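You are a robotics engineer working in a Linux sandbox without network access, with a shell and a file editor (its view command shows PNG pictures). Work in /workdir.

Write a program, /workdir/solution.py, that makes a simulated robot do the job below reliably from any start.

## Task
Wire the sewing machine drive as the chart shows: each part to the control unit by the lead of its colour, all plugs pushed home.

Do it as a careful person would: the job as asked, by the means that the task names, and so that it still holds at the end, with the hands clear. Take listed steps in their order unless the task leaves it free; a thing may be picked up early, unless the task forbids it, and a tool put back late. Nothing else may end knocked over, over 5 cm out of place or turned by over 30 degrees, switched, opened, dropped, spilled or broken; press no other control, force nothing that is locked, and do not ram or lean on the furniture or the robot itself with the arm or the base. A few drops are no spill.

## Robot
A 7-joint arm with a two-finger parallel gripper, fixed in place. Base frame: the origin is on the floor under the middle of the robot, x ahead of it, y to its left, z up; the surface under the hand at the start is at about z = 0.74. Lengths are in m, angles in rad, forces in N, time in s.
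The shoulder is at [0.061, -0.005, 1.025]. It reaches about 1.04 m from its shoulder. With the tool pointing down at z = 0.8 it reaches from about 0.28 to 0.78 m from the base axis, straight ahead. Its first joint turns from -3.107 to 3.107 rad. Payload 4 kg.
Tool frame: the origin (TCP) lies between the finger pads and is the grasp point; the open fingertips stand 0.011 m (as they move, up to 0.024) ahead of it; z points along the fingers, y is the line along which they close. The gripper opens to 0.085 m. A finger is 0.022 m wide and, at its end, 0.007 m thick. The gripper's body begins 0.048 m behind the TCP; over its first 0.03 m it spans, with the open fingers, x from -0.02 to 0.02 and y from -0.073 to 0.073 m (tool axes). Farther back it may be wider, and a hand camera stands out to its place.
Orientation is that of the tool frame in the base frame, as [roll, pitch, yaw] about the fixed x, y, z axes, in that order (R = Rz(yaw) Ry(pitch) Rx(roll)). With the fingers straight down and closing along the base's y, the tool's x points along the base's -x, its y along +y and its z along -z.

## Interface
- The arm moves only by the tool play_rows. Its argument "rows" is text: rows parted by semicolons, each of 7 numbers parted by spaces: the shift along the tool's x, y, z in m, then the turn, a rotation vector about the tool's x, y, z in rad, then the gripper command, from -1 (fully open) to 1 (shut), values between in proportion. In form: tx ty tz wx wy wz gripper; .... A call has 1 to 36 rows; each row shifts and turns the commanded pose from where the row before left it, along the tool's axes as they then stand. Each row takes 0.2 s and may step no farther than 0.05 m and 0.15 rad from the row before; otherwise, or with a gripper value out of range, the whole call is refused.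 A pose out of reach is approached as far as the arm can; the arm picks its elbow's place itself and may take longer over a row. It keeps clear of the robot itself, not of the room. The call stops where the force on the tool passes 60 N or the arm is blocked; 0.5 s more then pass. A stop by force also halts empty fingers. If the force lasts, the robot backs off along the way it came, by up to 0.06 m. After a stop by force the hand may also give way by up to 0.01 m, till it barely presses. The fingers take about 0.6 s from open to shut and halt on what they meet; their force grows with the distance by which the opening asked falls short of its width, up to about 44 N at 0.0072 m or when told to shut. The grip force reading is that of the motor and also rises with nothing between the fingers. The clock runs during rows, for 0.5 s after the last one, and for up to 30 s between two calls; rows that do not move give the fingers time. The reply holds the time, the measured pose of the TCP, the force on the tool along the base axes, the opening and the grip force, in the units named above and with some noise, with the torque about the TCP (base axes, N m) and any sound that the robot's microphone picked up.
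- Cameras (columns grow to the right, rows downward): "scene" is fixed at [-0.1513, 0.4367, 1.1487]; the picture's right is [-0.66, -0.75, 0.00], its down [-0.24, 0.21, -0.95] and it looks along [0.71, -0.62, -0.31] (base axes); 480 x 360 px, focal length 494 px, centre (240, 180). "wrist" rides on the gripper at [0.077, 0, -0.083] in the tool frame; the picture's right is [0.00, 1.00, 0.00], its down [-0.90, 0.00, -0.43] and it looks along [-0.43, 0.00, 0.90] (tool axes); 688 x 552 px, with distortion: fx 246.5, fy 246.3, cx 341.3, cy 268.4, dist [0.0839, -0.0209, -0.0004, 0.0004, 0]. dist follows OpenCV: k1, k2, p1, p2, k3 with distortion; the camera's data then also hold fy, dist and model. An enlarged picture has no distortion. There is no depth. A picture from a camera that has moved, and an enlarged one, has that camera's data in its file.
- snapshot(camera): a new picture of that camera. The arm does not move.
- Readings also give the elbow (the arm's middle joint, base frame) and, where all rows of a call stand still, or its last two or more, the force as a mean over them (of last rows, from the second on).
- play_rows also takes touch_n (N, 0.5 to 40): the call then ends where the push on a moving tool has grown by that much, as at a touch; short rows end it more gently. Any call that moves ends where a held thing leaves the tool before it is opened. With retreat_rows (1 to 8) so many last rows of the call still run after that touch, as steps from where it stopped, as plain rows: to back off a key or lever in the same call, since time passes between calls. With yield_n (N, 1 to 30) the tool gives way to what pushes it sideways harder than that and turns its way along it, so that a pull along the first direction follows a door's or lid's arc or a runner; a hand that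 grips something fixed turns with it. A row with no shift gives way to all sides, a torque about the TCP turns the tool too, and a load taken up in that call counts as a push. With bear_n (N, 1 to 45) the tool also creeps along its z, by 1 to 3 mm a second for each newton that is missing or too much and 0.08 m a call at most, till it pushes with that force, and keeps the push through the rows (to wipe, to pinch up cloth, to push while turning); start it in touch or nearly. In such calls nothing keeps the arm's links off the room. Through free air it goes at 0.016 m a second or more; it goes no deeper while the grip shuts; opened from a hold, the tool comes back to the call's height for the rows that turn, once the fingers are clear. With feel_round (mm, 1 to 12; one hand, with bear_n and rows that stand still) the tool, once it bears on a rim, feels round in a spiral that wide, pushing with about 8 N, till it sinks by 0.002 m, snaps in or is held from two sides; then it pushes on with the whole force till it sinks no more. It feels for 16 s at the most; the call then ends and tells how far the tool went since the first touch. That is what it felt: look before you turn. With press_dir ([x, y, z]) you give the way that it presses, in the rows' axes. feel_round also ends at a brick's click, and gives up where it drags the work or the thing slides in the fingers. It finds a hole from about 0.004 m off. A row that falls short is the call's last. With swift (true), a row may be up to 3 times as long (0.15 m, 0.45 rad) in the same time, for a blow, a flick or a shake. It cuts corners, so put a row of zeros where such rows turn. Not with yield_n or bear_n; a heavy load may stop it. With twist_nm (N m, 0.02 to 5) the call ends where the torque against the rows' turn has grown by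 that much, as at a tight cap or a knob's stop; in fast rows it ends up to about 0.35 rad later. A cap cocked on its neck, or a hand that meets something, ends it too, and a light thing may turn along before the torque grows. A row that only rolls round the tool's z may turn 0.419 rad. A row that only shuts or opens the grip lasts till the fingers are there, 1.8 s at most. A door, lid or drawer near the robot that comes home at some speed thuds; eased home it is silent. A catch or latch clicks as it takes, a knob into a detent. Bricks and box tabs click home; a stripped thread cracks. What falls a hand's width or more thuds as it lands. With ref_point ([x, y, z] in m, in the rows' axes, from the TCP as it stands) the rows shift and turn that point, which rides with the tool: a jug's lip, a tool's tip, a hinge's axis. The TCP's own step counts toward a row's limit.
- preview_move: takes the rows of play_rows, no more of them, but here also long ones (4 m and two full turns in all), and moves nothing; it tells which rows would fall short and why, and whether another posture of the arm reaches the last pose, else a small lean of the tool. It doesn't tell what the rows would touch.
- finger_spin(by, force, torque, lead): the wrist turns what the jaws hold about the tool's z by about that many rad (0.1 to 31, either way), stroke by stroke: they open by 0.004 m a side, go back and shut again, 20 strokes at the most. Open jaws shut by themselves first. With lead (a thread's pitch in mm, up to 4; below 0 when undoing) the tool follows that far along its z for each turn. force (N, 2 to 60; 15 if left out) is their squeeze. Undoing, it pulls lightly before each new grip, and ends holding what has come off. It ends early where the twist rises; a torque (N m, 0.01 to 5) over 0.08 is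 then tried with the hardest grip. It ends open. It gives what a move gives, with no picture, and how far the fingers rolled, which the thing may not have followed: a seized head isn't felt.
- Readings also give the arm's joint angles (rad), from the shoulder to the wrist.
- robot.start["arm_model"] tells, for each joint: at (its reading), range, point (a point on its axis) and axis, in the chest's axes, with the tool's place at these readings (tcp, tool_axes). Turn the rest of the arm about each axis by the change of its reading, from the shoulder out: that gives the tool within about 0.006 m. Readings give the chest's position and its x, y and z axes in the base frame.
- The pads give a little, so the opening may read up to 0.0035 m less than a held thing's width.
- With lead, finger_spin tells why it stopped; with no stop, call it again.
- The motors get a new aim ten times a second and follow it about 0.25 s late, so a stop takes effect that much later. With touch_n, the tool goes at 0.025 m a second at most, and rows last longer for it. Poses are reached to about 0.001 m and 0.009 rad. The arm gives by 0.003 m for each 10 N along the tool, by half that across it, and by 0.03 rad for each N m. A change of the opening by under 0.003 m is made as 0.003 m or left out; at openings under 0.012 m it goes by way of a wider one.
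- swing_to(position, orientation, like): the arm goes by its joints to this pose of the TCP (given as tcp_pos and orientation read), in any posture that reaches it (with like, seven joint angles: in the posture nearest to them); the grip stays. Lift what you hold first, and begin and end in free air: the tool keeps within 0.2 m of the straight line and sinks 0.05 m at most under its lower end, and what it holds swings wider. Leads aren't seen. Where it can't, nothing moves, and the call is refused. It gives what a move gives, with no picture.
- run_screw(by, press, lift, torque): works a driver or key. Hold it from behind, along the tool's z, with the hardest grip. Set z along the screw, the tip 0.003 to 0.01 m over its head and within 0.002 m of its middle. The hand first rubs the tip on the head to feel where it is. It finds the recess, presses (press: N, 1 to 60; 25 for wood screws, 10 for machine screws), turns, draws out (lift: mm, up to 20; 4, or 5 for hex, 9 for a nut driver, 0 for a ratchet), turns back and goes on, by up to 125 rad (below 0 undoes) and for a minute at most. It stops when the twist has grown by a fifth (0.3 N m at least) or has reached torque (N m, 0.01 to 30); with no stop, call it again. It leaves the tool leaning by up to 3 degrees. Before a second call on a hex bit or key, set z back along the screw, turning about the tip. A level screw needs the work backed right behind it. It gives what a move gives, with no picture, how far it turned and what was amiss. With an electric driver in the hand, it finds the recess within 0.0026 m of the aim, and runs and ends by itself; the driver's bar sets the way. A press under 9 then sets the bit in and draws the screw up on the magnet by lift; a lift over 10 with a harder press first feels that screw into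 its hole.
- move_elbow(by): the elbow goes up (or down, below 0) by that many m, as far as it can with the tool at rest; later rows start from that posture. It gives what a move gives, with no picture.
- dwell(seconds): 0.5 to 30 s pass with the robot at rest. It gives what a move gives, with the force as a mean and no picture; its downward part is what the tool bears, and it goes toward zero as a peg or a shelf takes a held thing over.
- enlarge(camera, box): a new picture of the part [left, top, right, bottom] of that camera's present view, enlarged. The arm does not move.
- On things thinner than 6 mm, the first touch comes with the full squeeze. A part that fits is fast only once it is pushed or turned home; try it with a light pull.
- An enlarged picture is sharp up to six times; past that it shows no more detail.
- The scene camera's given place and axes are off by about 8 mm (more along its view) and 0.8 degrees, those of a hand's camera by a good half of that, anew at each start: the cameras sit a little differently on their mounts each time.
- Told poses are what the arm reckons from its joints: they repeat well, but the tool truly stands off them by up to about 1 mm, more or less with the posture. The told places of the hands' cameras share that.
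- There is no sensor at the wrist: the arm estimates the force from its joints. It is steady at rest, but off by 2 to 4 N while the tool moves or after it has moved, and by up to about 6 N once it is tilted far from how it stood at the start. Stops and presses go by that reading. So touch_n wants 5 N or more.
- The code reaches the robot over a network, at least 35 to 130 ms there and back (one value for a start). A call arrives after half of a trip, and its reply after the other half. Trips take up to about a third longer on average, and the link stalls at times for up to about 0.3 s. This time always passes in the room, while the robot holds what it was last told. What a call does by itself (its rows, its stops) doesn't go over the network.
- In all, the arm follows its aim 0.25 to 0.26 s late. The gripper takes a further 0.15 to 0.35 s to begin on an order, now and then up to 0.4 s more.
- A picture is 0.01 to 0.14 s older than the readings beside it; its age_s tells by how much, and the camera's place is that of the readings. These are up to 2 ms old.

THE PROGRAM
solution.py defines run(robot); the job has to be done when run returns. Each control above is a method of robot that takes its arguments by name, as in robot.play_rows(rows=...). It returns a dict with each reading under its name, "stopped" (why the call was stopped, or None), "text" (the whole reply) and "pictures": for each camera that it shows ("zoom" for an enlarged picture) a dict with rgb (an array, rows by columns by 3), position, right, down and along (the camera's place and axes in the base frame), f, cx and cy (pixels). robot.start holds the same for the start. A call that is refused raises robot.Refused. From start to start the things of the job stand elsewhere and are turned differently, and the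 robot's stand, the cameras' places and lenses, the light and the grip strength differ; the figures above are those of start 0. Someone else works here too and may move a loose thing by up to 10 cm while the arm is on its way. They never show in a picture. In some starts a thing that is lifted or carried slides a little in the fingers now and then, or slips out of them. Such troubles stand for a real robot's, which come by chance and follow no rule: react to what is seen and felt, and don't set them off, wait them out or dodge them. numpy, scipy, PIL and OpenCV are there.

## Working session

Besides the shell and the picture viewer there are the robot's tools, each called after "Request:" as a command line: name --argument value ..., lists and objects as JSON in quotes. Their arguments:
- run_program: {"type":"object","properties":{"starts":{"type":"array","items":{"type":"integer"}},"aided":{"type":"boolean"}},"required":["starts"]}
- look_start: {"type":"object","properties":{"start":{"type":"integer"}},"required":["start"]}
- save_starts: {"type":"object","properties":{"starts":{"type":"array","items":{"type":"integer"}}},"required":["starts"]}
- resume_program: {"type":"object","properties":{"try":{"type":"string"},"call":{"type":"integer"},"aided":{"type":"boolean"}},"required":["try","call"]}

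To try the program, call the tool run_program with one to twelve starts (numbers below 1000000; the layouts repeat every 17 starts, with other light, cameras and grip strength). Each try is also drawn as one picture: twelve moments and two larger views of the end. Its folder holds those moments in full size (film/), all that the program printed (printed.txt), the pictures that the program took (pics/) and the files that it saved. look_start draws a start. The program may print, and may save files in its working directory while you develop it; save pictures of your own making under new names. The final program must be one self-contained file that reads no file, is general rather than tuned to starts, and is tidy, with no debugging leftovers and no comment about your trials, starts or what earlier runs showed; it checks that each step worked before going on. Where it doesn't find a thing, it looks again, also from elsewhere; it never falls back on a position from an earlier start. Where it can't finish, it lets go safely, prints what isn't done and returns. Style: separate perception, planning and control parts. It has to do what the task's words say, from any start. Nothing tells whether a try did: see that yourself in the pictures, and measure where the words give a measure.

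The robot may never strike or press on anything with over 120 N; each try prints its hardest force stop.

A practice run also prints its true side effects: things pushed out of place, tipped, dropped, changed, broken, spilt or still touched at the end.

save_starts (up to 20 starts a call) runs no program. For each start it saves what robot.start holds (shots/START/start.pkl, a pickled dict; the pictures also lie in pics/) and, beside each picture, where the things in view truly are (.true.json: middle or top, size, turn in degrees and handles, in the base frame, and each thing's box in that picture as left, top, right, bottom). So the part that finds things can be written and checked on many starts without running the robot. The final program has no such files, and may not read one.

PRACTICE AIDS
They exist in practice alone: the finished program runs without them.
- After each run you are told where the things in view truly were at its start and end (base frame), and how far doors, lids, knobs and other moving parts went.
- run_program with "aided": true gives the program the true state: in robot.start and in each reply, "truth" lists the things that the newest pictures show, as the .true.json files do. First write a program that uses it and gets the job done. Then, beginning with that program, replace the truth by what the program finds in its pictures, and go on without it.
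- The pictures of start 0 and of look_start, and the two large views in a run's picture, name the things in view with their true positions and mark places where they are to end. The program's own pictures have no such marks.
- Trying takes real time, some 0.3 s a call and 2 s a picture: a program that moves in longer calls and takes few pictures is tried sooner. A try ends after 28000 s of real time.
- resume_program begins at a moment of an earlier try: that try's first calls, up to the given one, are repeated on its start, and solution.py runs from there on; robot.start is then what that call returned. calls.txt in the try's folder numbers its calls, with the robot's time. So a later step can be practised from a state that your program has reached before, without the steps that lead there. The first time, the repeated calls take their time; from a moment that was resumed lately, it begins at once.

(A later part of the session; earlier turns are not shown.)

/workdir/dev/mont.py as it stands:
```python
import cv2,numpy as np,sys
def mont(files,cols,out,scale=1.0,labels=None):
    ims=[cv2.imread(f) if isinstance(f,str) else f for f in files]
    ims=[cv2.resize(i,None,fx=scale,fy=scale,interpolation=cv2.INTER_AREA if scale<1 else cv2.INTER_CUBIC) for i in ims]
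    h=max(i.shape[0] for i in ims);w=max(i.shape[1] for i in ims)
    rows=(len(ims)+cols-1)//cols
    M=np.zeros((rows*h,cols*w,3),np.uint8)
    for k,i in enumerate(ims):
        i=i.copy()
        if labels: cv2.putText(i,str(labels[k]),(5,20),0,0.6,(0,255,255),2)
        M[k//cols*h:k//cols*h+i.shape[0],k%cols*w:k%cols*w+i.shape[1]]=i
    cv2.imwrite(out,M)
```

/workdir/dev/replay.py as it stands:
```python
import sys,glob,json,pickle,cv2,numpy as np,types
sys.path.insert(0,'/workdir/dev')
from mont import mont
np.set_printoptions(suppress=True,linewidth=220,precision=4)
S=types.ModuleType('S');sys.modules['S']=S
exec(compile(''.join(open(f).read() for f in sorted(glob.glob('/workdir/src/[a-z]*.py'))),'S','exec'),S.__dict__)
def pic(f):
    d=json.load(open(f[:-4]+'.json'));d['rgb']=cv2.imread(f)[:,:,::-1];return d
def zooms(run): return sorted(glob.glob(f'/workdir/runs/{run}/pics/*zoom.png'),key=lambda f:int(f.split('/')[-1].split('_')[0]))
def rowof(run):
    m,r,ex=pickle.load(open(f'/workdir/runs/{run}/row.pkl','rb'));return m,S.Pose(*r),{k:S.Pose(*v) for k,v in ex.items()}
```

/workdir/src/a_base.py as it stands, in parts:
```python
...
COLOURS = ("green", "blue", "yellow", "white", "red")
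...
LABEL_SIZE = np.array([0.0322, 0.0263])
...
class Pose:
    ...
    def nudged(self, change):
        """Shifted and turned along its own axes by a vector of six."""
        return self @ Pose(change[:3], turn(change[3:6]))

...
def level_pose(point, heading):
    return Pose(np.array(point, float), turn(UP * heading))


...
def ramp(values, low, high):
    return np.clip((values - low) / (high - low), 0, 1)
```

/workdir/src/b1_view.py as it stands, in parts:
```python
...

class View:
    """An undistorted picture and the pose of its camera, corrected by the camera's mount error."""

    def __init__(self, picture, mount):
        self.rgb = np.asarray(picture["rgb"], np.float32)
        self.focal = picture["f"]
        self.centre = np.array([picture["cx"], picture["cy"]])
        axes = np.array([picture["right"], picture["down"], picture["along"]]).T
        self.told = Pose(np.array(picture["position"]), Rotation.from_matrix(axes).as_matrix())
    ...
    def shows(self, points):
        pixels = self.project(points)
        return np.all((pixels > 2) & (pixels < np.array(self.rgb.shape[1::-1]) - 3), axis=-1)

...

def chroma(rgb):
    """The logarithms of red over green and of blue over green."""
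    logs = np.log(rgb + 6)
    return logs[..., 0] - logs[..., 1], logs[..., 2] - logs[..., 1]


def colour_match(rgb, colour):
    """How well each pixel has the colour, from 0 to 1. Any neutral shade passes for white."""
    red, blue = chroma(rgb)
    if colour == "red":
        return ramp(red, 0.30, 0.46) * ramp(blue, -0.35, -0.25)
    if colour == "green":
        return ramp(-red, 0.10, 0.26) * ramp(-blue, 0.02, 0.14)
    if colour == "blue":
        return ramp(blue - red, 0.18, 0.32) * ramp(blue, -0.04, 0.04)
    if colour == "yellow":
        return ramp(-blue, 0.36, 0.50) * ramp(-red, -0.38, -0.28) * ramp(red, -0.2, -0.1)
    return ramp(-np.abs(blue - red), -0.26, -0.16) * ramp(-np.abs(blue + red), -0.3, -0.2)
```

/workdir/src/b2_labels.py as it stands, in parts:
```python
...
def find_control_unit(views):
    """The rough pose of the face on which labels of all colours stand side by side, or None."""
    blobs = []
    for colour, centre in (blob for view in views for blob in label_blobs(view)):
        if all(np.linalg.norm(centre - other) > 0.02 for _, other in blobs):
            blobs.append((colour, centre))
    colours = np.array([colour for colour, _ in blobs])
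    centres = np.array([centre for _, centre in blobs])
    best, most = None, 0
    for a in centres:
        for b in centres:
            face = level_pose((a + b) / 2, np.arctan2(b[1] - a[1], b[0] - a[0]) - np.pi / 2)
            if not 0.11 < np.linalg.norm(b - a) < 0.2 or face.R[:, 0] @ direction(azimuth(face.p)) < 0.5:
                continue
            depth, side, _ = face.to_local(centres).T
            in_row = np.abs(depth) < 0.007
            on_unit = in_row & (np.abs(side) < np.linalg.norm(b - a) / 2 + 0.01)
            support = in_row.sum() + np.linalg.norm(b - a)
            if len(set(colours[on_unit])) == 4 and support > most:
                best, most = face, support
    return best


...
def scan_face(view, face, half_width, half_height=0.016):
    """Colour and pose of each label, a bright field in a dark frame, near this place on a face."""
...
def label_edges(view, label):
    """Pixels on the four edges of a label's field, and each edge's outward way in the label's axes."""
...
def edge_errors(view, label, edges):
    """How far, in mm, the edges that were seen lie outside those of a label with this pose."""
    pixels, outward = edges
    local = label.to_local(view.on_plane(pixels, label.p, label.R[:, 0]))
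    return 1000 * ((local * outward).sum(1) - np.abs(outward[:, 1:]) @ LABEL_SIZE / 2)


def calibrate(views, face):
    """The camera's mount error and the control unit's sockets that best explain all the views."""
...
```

View /workdir/dev/m1.png

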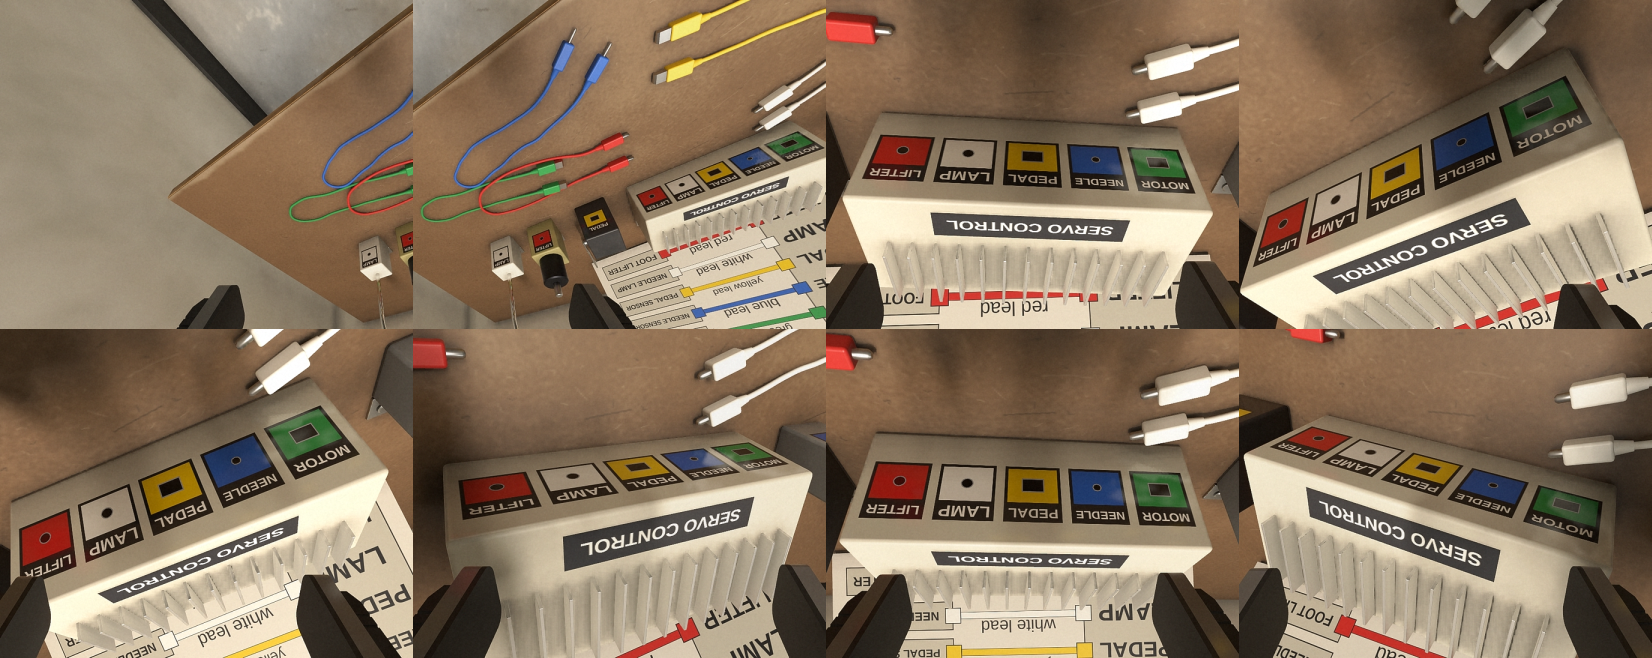

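```bash
cd /workdir; python - <<'E'
s=open('src/b1_view.py').read()
i=s.index('def chroma')
s=s[:i]+'''def colour_match(rgb, colour):
    """How well each pixel has the colour, from 0 to 1. Any pale shade passes for white."""
    hue, saturation, value = np.moveaxis(cv2.cvtColor(rgb + np.float32(3), cv2.COLOR_RGB2HSV), -1, 0)
    if colour == "white":
        return ramp(-saturation, -0.36, -0.26)
    middle, reach, least = HUES[colour]
    off = np.abs((hue - middle + 180) % 360 - 180)
    return ramp(reach - off, -3, 3) * ramp(saturation, least - 0.05, least + 0.05) * ramp(value, 20, 35)
'''
s=s.replace('class View:','HUES = {"red": (-3, 17, 0.36), "yellow": (54, 17, 0.36), "green": (130, 42, 0.22), "blue": (215, 32, 0.22)}\n\n\nclass View:')
open('src/b1_view.py','w').write(s)
s=open('src/b2_labels.py').read()
s=s.replace('''                best, most = face, support
''','''                slope, offset = np.polyfit(side[in_row], depth[in_row], 1)
                best, most = face.nudged(np.array([offset, 0, 0, 0, 0, -slope])), support
''')
open('src/b2_labels.py','w').write(s)
E
cat > dev/t4.py <<'E'
import sys;sys.path.insert(0,'dev')
from replay import *
from scipy.optimize import least_squares
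for d in ['016_start4','016_start33','016_start1','016_start0','016_start8','016_start29']:
    Z=zooms(d)
    V=[S.View(pic(f),np.zeros(6)) for f in Z[:10]]
    f=S.find_control_unit(V[:2]);print(d,f.p,np.degrees(f.heading))
    V=[S.View(pic(f),np.zeros(6)) for f in Z]
    V=[v for v in V[2:] if v.focal>500 and v.shows(f.p)]
    sight=[(v,c,l,S.label_edges(v,l)) for v in V[:8] for c,l in S.scan_face(v,f,0.12,0.025)]
    r=S.calibrate(V[:8],f)
    print(len(sight),r and r[0])
    if not r: continue
    m,so=r
    def err(x):
        S.LABEL_SIZE=x[22:24]
        for v in V[:8]: v.camera=v.told.nudged(x[:6])
        return np.concatenate([S.edge_errors(v,S.level_pose(x[7+3*S.COLOURS.index(c):][:3],x[6]),e) for v,c,l,e in sight])
    L=S.LABEL_SIZE.copy()
    fit=least_squares(err,np.r_[m,so['red'].heading,np.concatenate([so[c].p for c in S.COLOURS]),L],loss='soft_l1',f_scale=0.1,x_scale='jac')
    print('   size',fit.x[22:]*1000,'mount',fit.x[:6],'yaw',np.degrees(fit.x[6]),'z',fit.x[9:22:3],np.median(np.abs(fit.fun)))
    S.LABEL_SIZE=L
E
python dev/t4.py
```

```text
016_start4 [0.5689 0.3839 0.782 ] 45.11853350061631
40 [ 0.0022 -0.0009 -0.002   0.0004 -0.0045  0.0006]
   size [32.4129 26.4389] mount [ 0.0021 -0.0008 -0.0034  0.0005 -0.0044  0.0008] yaw 44.9688473743944 z [0.7817 0.7817 0.7818 0.7818 0.7818] 0.0887786553230973
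016_start33 [0.4961 0.453  0.782 ] 45.48074756011031
39 [ 0.0017 -0.0003  0.0034  0.0033  0.0018  0.009 ]
   size [32.0739 26.0961] mount [ 0.0017 -0.0005  0.0046  0.0028  0.0018  0.0088] yaw 44.794482104902706 z [0.7817 0.7817 0.7817 0.7816 0.7816] 0.07731919271235319
016_start1 [ 0.5754 -0.132   0.782 ] 0.4797228081034217
40 [ 0.0006 -0.0052  0.0038 -0.0081 -0.009   0.0089]
   size [32.3734 26.3641] mount [ 0.0006 -0.0052  0.0029 -0.0081 -0.009   0.0089] yaw -0.31559253586427516 z [0.7816 0.7815 0.7814 0.7813 0.7811] 0.08385367586611313
016_start0 [ 0.5772 -0.1421  0.782 ] 0.15748633567794865
30 [ 0.0058 -0.0026  0.0076  0.003   0.0003 -0.0016]
   size [32.3447 26.3925] mount [ 0.0058 -0.0026  0.0067  0.003   0.0005 -0.0017] yaw 0.24327102149876803 z [0.7812 0.7814 0.7815 0.7816 0.7817] 0.08995617571816439
016_start8 [0.5354 0.3495 0.782 ] 44.75047918370927
40 [-0.0011 -0.0015 -0.0086 -0.0016 -0.0053 -0.0011]
   size [32.2709 26.3078] mount [-0.0011 -0.0015 -0.0089 -0.0016 -0.0054 -0.0016] yaw 44.864668989671685 z [0.7817 0.7816 0.7815 0.7814 0.7813] 0.12097104860440792
016_start29 [ 0.5699 -0.0789  0.782 ] 0.23979270735001953
40 [ 0.0038  0.0048 -0.0037  0.0052 -0.0068  0.0062]
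   size [32.3129 26.4929] mount [ 0.0039  0.005  -0.0047  0.0057 -0.0069  0.006 ] yaw -0.21425790540913872 z [0.7814 0.7814 0.7813 0.7813 0.7811] 0.12581281111111522
```

```bash
cd /workdir; python - <<'E'
import sys;sys.path.insert(0,'dev')
from replay import *
mont([f for d in ['016_start1','016_start8','016_start29'] for f in zooms(d)[-3:][::-1]],3,'dev/m1.png',0.8)
E
```

```text
(no output)
```

View /workdir/dev/m1.png

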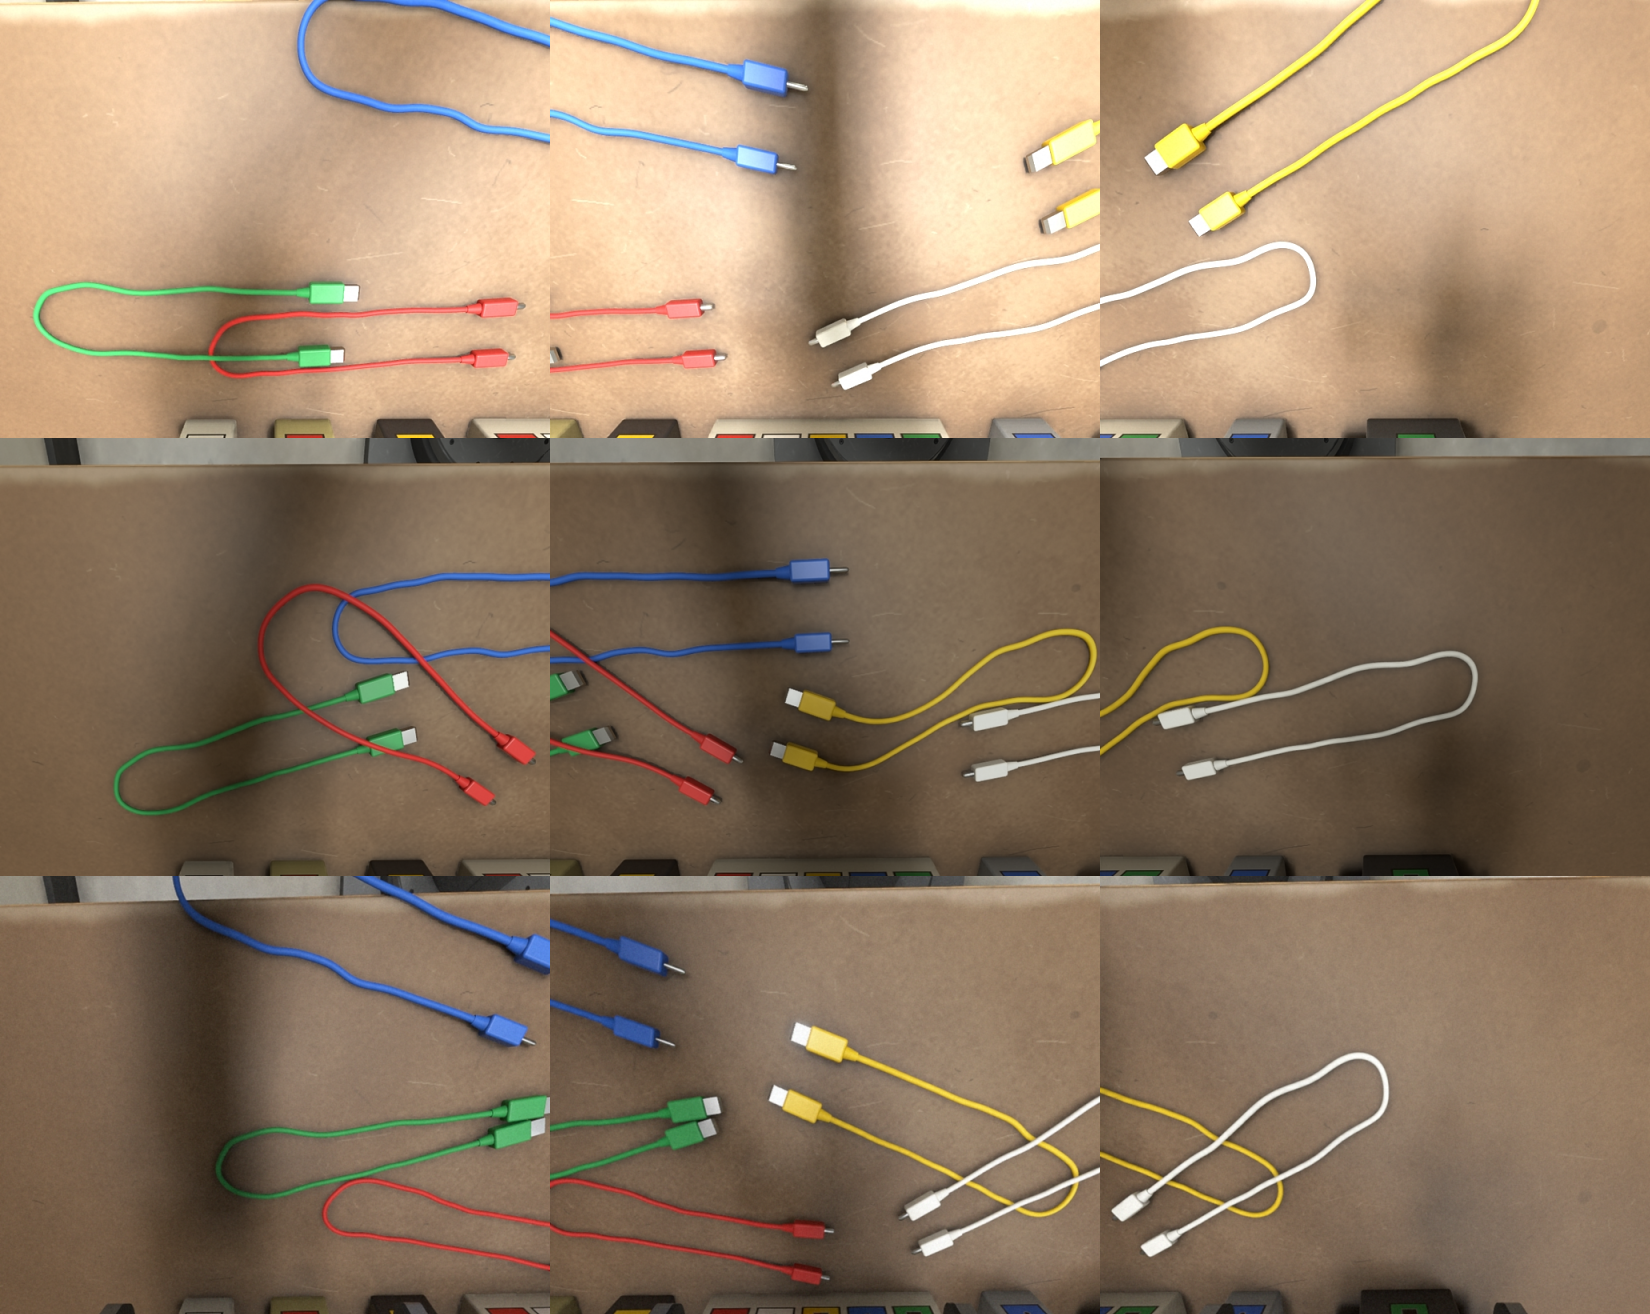

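```bash
cd /workdir; grep -l -i "click\|sound\|heard" runs/*/printed.txt; grep -h -i -o ".\{30\}\(click\|sound\|heard\).\{60\}" runs/*/printed.txt | head -5; sed -n '/^def run/,$p' runs/008_start0/solution.py; grep -n "dwell\|play" runs/008_start0/printed.txt | sed -n 14,44p | sed 's/orientation=[^]]*]//; s/joint angles[^]]*]//; s/grip_force=[0-9.]*//;s/stopped=None//' | cut -c1-230
```

```text
runs/008_start0/printed.txt
def run(robot):
    a=Arm(robot)
    a.go([0.42,-0.15,0.9],tool_R(0,D(15)))
    do(a,'r','red',(0.4928,-0.2731,0.7465),D(125),(0.573,-0.2147,0.7816),0)
    do(a,'g','green',(0.3903,-0.2973,0.7465),D(104),(0.573,-0.0467,0.7816),0)
    do(a,'b','blue',(0.3033,-0.2275,0.7465),D(92),(0.573,-0.0887,0.7816),1)
19:play 3 {} clock=23.7 tcp_pos=[0.5484, -0.2141, 0.8018]  ft_force=[-16.6, 3.8, 8.4] wrist_torque=[-0.07, -0.04, 0.12] grip_width=0.0129   || mean force: [-17.05, 3.77, 8.06] | 
21:play 3 {} clock=24.9 tcp_pos=[0.5511, -0.2142, 0.8018]  ft_force=[-17.0, 4.3, 10.0] wrist_torque=[-0.05, -0.07, 0.0] grip_width=0.0129   || mean force: [-17.19, 4.35, 9.98] |  | heard: snap
23:play 3 {} clock=26.1 tcp_pos=[0.5516, -0.2142, 0.802]  ft_force=[-20.8, 5.2, 10.3] wrist_torque=[-0.08, 0.02, -0.05] grip_width=0.0129   || mean force: [-20.71, 5.06, 10.24] | 
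25:play 3 {} clock=27.3 tcp_pos=[0.5517, -0.2142, 0.8019]  ft_force=[-25.6, 5.2, 11.8] wrist_torque=[-0.05, 0.16, -0.03] grip_width=0.0129   || mean force: [-25.62, 5.18, 11.78] | 
27:play 3 {} clock=28.5 tcp_pos=[0.552, -0.2142, 0.8021]  ft_force=[-31.0, 5.2, 13.4] wrist_torque=[-0.04, 0.25, 0.03] grip_width=0.0129   || mean force: [-30.93, 5.21, 13.36] | 
29:play 3 {} clock=29.7 tcp_pos=[0.5522, -0.2143, 0.8022]  ft_force=[-35.7, 5.7, 15.7] wrist_torque=[-0.02, 0.4, 0.09] grip_width=0.0129   || mean force: [-35.74, 5.79, 15.58] | 
31:play 3 {} clock=30.9 tcp_pos=[0.5526, -0.2142, 0.8023]  ft_force=[-40.8, 7.4, 16.8] wrist_torque=[-0.13, 0.36, 0.09] grip_width=0.0133   || mean force: [-40.68, 7.33, 16.84] | 
33:play 3 {} clock=32.1 tcp_pos=[0.553, -0.2142, 0.8022]  ft_force=[-45.3, 8.2, 17.6] wrist_torque=[-0.11, 0.43, 0.11] grip_width=0.0133   || mean force: [-45.26, 8.26, 17.61] | 
35:play 3 {} clock=33.3 tcp_pos=[0.5545, -0.2142, 0.8015]  ft_force=[-45.9, 8.7, 17.5] wrist_torque=[-0.12, 0.47, 0.19] grip_width=0.0133   || mean force: [-45.83, 8.68, 17.54] | 
37:play 3 {} clock=34.5 tcp_pos=[0.5572, -0.2141, 0.8008]  ft_force=[-45.6, 8.1, 17.6] wrist_torque=[-0.03, 0.77, 0.15] grip_width=0.0133   || mean force: [-45.71, 7.95, 17.17] | 
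39:play 3 {} clock=35.7 tcp_pos=[0.5573, -0.2142, 0.8008]  ft_force=[-49.9, 6.2, 19.0] wrist_torque=[-0.08, 0.7, 0.21] grip_width=0.0133   || mean force: [-49.97, 6.35, 18.96] | 
41:play 3 {} clock=37.1 tcp_pos=[0.5558, -0.2139, 0.7997]  ft_force=[7.8, 0.0, -3.2] wrist_torque=[-0.04, 0.02, -0.04] grip_width=0.0129   || mean force: [7.09, -0.09, -3.45] | 
42:play 1 {} clock=38.7 tcp_pos=[0.5558, -0.2139, 0.7997]  ft_force=[0.7, 0.2, 1.3] wrist_torque=[-0.02, 0.03, -0.02] grip_width=0.0255   || mean force: [0.59, 0.29, 1.2] | 
43:dwell clock=39.8 tcp_pos=[0.5558, -0.2138, 0.7997]  ft_force=[0.7, 0.1, 1.3] wrist_torque=[-0.01, 0.02, -0.02] grip_width=0.0255   || mean force: [0.72, 0.16, 1.25] | 
44:play 6 {} clock=41.7 tcp_pos=[0.5325, -0.2158, 0.861]  ft_force=[-1.2, -0.6, 0.9] wrist_torque=[0.0, -0.3, -0.02] grip_width=0.0255   || mean force: [-0.8, -0.25, 0.74] | 
45:play 7 {} clock=43.9 tcp_pos=[0.4969, -0.1519, 1.0023]  ft_force=[0.5, 0.0, 0.3] wrist_torque=[-0.11, -0.17, -0.27] grip_width=0.0255   || mean force: [-0.01, 0.1, 0.83] | 
46:play 8 {} clock=46.3 tcp_pos=[0.3884, -0.3048, 0.8614]  ft_force=[-0.4, 0.9, 1.5] wrist_torque=[-0.32, -0.17, -0.16] grip_width=0.035   || 
47:play 9 {} clock=48.7 tcp_pos=[0.3878, -0.3053, 0.8179]  ft_force=[1.1, -0.1, 1.2] wrist_torque=[-0.12, 0.16, 0.02] grip_width=0.035   || mean force: [0.94, -0.48, 1.43] | 
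48:play 5 {} clock=50.3 tcp_pos=[0.3875, -0.3048, 0.7684]  ft_force=[2.4, -0.5, 3.3] wrist_torque=[-0.19, 0.28, -0.04] grip_width=0.035   || mean force: [2.31, -0.59, 2.93] | 
49:play 1 {} clock=51.7 tcp_pos=[0.3876, -0.3049, 0.7689]  ft_force=[2.4, -0.6, 3.0] wrist_torque=[-0.12, 0.28, -0.02] grip_width=0.016   || mean force: [2.35, -0.51, 3.0] | 
50:play 4 {} clock=53.1 tcp_pos=[0.3877, -0.3052, 0.8386]  ft_force=[1.0, -0.1, -0.2] wrist_torque=[-0.25, -0.11, -0.05] grip_width=0.016   || 
51:play 13 {} clock=56.4 tcp_pos=[0.4684, -0.047, 0.8443]  ft_force=[-0.3, -1.8, 1.7] wrist_torque=[0.02, -0.06, -0.12] grip_width=0.016   || 
52:play 3 {} clock=57.6 tcp_pos=[0.4775, -0.0472, 0.8038]  ft_force=[0.0, -0.6, 2.6] wrist_torque=[0.12, -0.07, -0.01] grip_width=0.016   || mean force: [0.45, -0.1, 1.74] | 
53:play 5 {} clock=59.2 tcp_pos=[0.5319, -0.0476, 0.8032]  ft_force=[-0.6, 1.2, 1.4] wrist_torque=[-0.16, -0.09, -0.07] grip_width=0.016   || mean force: [-0.35, 0.74, 1.4] | 
55:play 3 {} clock=60.5 tcp_pos=[0.5368, -0.0479, 0.8037]  ft_force=[-0.6, -0.6, 1.3] wrist_torque=[-0.02, -0.08, 0.04] grip_width=0.016   || mean force: [-0.48, -0.68, 1.33] | 
57:play 3 {} clock=61.7 tcp_pos=[0.5396, -0.0475, 0.8038]  ft_force=[-1.5, -0.4, 1.5] wrist_torque=[-0.04, -0.16, -0.02] grip_width=0.016   || mean force: [-1.43, -0.4, 1.47] | 
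59:play 3 {} clock=62.9 tcp_pos=[0.5421, -0.0466, 0.8039]  ft_force=[-5.2, 0.5, 3.5] wrist_torque=[-0.02, -0.36, -0.04] grip_width=0.016   || mean force: [-4.77, 0.44, 3.03] | 
61:play 3 {} clock=64.1 tcp_pos=[0.5436, -0.0465, 0.8039]  ft_force=[-6.2, 0.7, 4.9] wrist_torque=[0.0, -0.09, -0.08] grip_width=0.016   || mean force: [-6.25, 0.84, 4.95] | 
63:play 3 {} clock=65.3 tcp_pos=[0.5463, -0.0464, 0.8041]  ft_force=[-6.5, 1.9, 5.3] wrist_torque=[-0.03, -0.12, -0.13] grip_width=0.016   || mean force: [-6.64, 1.92, 5.38] | 
65:play 3 {} clock=66.7 tcp_pos=[0.5475, -0.0464, 0.8042]  ft_force=[-10.8, 3.2, 6.7] wrist_torque=[-0.28, -0.22, -0.18] grip_width=0.016   || mean force: [-10.78, 3.15, 6.69] | 
67:play 3 {} clock=67.9 tcp_pos=[0.5483, -0.0464, 0.8041]  ft_force=[-15.7, 3.6, 7.4] wrist_torque=[-0.35, -0.25, -0.21] grip_width=0.016   || mean force: [-15.37, 3.56, 7.25] | 
```

```bash
cd /workdir; grep -n "heard" runs/*/printed.txt | sed 's/orientation=[^]]*]//; s/joint angles[^]]*]//; s/grip_force=[0-9.]*//;s/stopped=None//' | cut -c1-260; sed -n '/^def do/,/^def run/p' runs/008_start0/solution.py;  grep -n "play" runs/008_start0/printed.txt | sed -n '7,14p;44,50p;60,76p' | sed 's/orientation=[^]]*]//; s/joint angles[^]]*]//; s/grip_force=[0-9.]*//;s/stopped=None//;s/ft_force.*grip_w//' | cut -c1-160
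```

```text
runs/008_start0/printed.txt:21:play 3 {} clock=24.9 tcp_pos=[0.5511, -0.2142, 0.8018]  ft_force=[-17.0, 4.3, 10.0] wrist_torque=[-0.05, -0.07, 0.0] grip_width=0.0129   || mean force: [-17.19, 4.35, 9.98] |  | heard: snap
runs/008_start0/printed.txt:69:play 3 {} clock=69.1 tcp_pos=[0.5523, -0.0461, 0.8042]  ft_force=[-12.3, 2.7, 4.4] wrist_torque=[-0.14, -0.2, -0.05] grip_width=0.016   || mean force: [-14.56, 3.03, 6.12] |  | heard: snap
def do(a,tag,col,P,h,S,mode,err=(0,0,0)):
    L=D(15); R=tool_R(h,L); f=np.array([np.cos(h),np.sin(h),0])
    P=np.array(P); off=np.array([-0.002,0,0.021])
    p=P-R@off
    a.g=1-2*0.035/0.085
    a.go([p[0],p[1],0.86],tool_R((h+np.arctan2(-a.R[1,0],-a.R[0,0]))/2,L))
    a.go(p+[0,0,0.05],R,hold=2)
    a.go(p,R,step=0.02,hold=2)
    a.grip(0)
    a.go(p+[0,0,0.07],R,step=0.02)
    R=tool_R(0,L); S=np.array(S)+err; f=np.array([1.,0,0])
    home=S-f*0.014-R@off
    a.go(home-f*0.08+[0,0,0.04],R,step=0.03)
    a.go(home-f*0.07,R,hold=2)
    a.go(home-f*(TIP[col]+0.003),R,step=0.02,hold=2)
    a.snap(tag+'s',cam='scene')
    print('home',home)
    def rep(d,r): print('   d=%.1f meas=%s F=%s T=%s'%(d*1000,((np.array(r['tcp_pos'])-home)*1000).round(1),r['mean force'],r['wrist_torque']),r['orientation'])
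    if mode==0:
      for d in np.arange(-TIP[col]+0.002,0.04,0.003):
        r=a.go(home+f*d,R,hold=2); rep(d,r)
        if r['stopped'] or r['mean force'][0]<-48: break
    else:
      for F in (10,20,30,40,45):
        r=a.play([[0]*6+[a.g]]*8,bear_n=F,press_dir=list(R.T@f)); rep(F/1000,r)
      r=a.dwell(); rep(0,r)
      r=a.play([[0]*6+[a.g]]*3); rep(0,r)
    a.zoom(tag+'4',home+R@off,70)
    if mode==0: a.go(home,R,hold=2)
    else:
      r=a.play([[0]*6+[a.g]]*8,bear_n=1,press_dir=list(R.T@f)); rep(0.001,r)
    a.p,a.R=pose_of(a.r)
    a.grip(0.026);a.dwell()
    a.zoom(tag+'5',a.p+R@off,70)
    a.go(home-R[:,2]*0.06,R,step=0.02,hold=2)
    a.zoom(tag+'6',S,70)
    a.go([0.5,-0.15,1.0],tool_R(0,D(-10)),hold=3)
    a.snap(tag+'top')

def run(robot):
7:play 16 {} clock=14.8 tcp_pos=[0.4712, -0.2145, 0.8409]  idth=0.0129   || 
8:play 3 {} clock=16.0 tcp_pos=[0.4818, -0.2144, 0.8008]  idth=0.0129   || mean force: [1.49, 0.08, 0.62] | 
9:play 5 {} clock=17.6 tcp_pos=[0.5383, -0.2145, 0.8011]  idth=0.0129   || mean force: [-1.65, 0.62, 1.66] | 
11:play 3 {} clock=18.9 tcp_pos=[0.5432, -0.2142, 0.8015]  idth=0.0129   || mean force: [-2.68, 2.03, 1.85] | 
13:play 3 {} clock=20.1 tcp_pos=[0.5444, -0.2141, 0.8014]  idth=0.0129   || mean force: [-7.27, 3.03, 3.6] | 
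15:play 3 {} clock=21.3 tcp_pos=[0.5452, -0.2142, 0.8015]  idth=0.0129   || mean force: [-10.56, 3.33, 5.54] | 
17:play 3 {} clock=22.5 tcp_pos=[0.5468, -0.2142, 0.8019]  idth=0.0129   || mean force: [-15.02, 3.63, 6.49] | 
19:play 3 {} clock=23.7 tcp_pos=[0.5484, -0.2141, 0.8018]  idth=0.0129   || mean force: [-17.05, 3.77, 8.06] | 
69:play 3 {} clock=69.1 tcp_pos=[0.5523, -0.0461, 0.8042]  idth=0.016   || mean force: [-14.56, 3.03, 6.12] |  | heard: snap
71:play 3 {} clock=70.3 tcp_pos=[0.5534, -0.0466, 0.8044]  idth=0.016   || mean force: [-15.43, 2.77, 6.32] | 
73:play 3 {} clock=71.5 tcp_pos=[0.5535, -0.0466, 0.8045]  idth=0.016   || mean force: [-21.6, 2.99, 8.46] | 
75:play 3 {} clock=72.7 tcp_pos=[0.5536, -0.0466, 0.8045]  idth=0.016   || mean force: [-26.82, 2.84, 10.26] | 
77:play 3 {} clock=73.9 tcp_pos=[0.5538, -0.0466, 0.8045]  idth=0.016   || mean force: [-32.03, 2.56, 12.1] | 
79:play 3 {} clock=75.1 tcp_pos=[0.554, -0.0463, 0.8042]  idth=0.016   || mean force: [-36.42, 2.14, 13.67] | 
81:play 3 {} clock=76.3 tcp_pos=[0.5542, -0.0463, 0.8041]  idth=0.016   || mean force: [-38.84, 0.12, 16.89] | 
96:play 5 {} clock=95.7 tcp_pos=[0.2972, -0.2347, 0.7663]  idth=0.035   || mean force: [-0.09, -1.33, 2.33] | 
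97:play 1 {} clock=97.1 tcp_pos=[0.2972, -0.2347, 0.7662]  idth=0.0   || mean force: [-0.58, -1.15, 2.81] | 
98:play 4 {} clock=98.5 tcp_pos=[0.2974, -0.2355, 0.837]  idth=0.0   || 
99:play 12 {} clock=101.5 tcp_pos=[0.4662, -0.0894, 0.842]  idth=0.0   || 
100:play 3 {} clock=102.7 tcp_pos=[0.475, -0.0895, 0.8017]  idth=0.0   || mean force: [-0.67, -0.16, 0.93] | 
101:play 5 {} clock=104.3 tcp_pos=[0.5284, -0.0894, 0.8018]  idth=0.0   || mean force: [-0.79, 0.32, 1.35] | 
103:play 8 {'bear_n': 10, 'press_dir': [np.float64(-0.9659258262890683), np.float64(0.0), np.float64(0.25881904510252074)]} clock=106.7 tcp_pos=[0.5506, -0.0897
105:play 8 {'bear_n': 20, 'press_dir': [np.float64(-0.9659258262890683), np.float64(0.0), np.float64(0.25881904510252074)]} clock=108.9 tcp_pos=[0.5566, -0.0904
107:play 8 {'bear_n': 30, 'press_dir': [np.float64(-0.9659258262890683), np.float64(0.0), np.float64(0.25881904510252074)]} clock=111.1 tcp_pos=[0.5569, -0.0904
109:play 8 {'bear_n': 40, 'press_dir': [np.float64(-0.9659258262890683), np.float64(0.0), np.float64(0.25881904510252074)]} clock=113.3 tcp_pos=[0.5572, -0.0903
111:play 8 {'bear_n': 45, 'press_dir': [np.float64(-0.9659258262890683), np.float64(0.0), np.float64(0.25881904510252074)]} clock=115.5 tcp_pos=[0.5576, -0.0903
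115:play 3 {} clock=117.8 tcp_pos=[0.5576, -0.0903, 0.8025]  idth=0.0   || mean force: [-43.03, -6.46, 21.35] | 
117:play 8 {'bear_n': 1, 'press_dir': [np.float64(-0.9659258262890683), np.float64(0.0), np.float64(0.25881904510252074)]} clock=120.1 tcp_pos=[0.5561, -0.0902,
119:play 1 {} clock=121.3 tcp_pos=[0.556, -0.0902, 0.8016]  idth=0.0258   || mean force: [-0.39, -0.88, 1.52] | 
121:play 6 {} clock=124.4 tcp_pos=[0.536, -0.0879, 0.8595]  idth=0.0258   || mean force: [0.71, -0.22, 0.58] | 
122:play 7 {} clock=126.7 tcp_pos=[0.5005, -0.1493, 1.0007]  idth=0.0258   || mean force: [-1.27, 0.69, 1.63] | 
```

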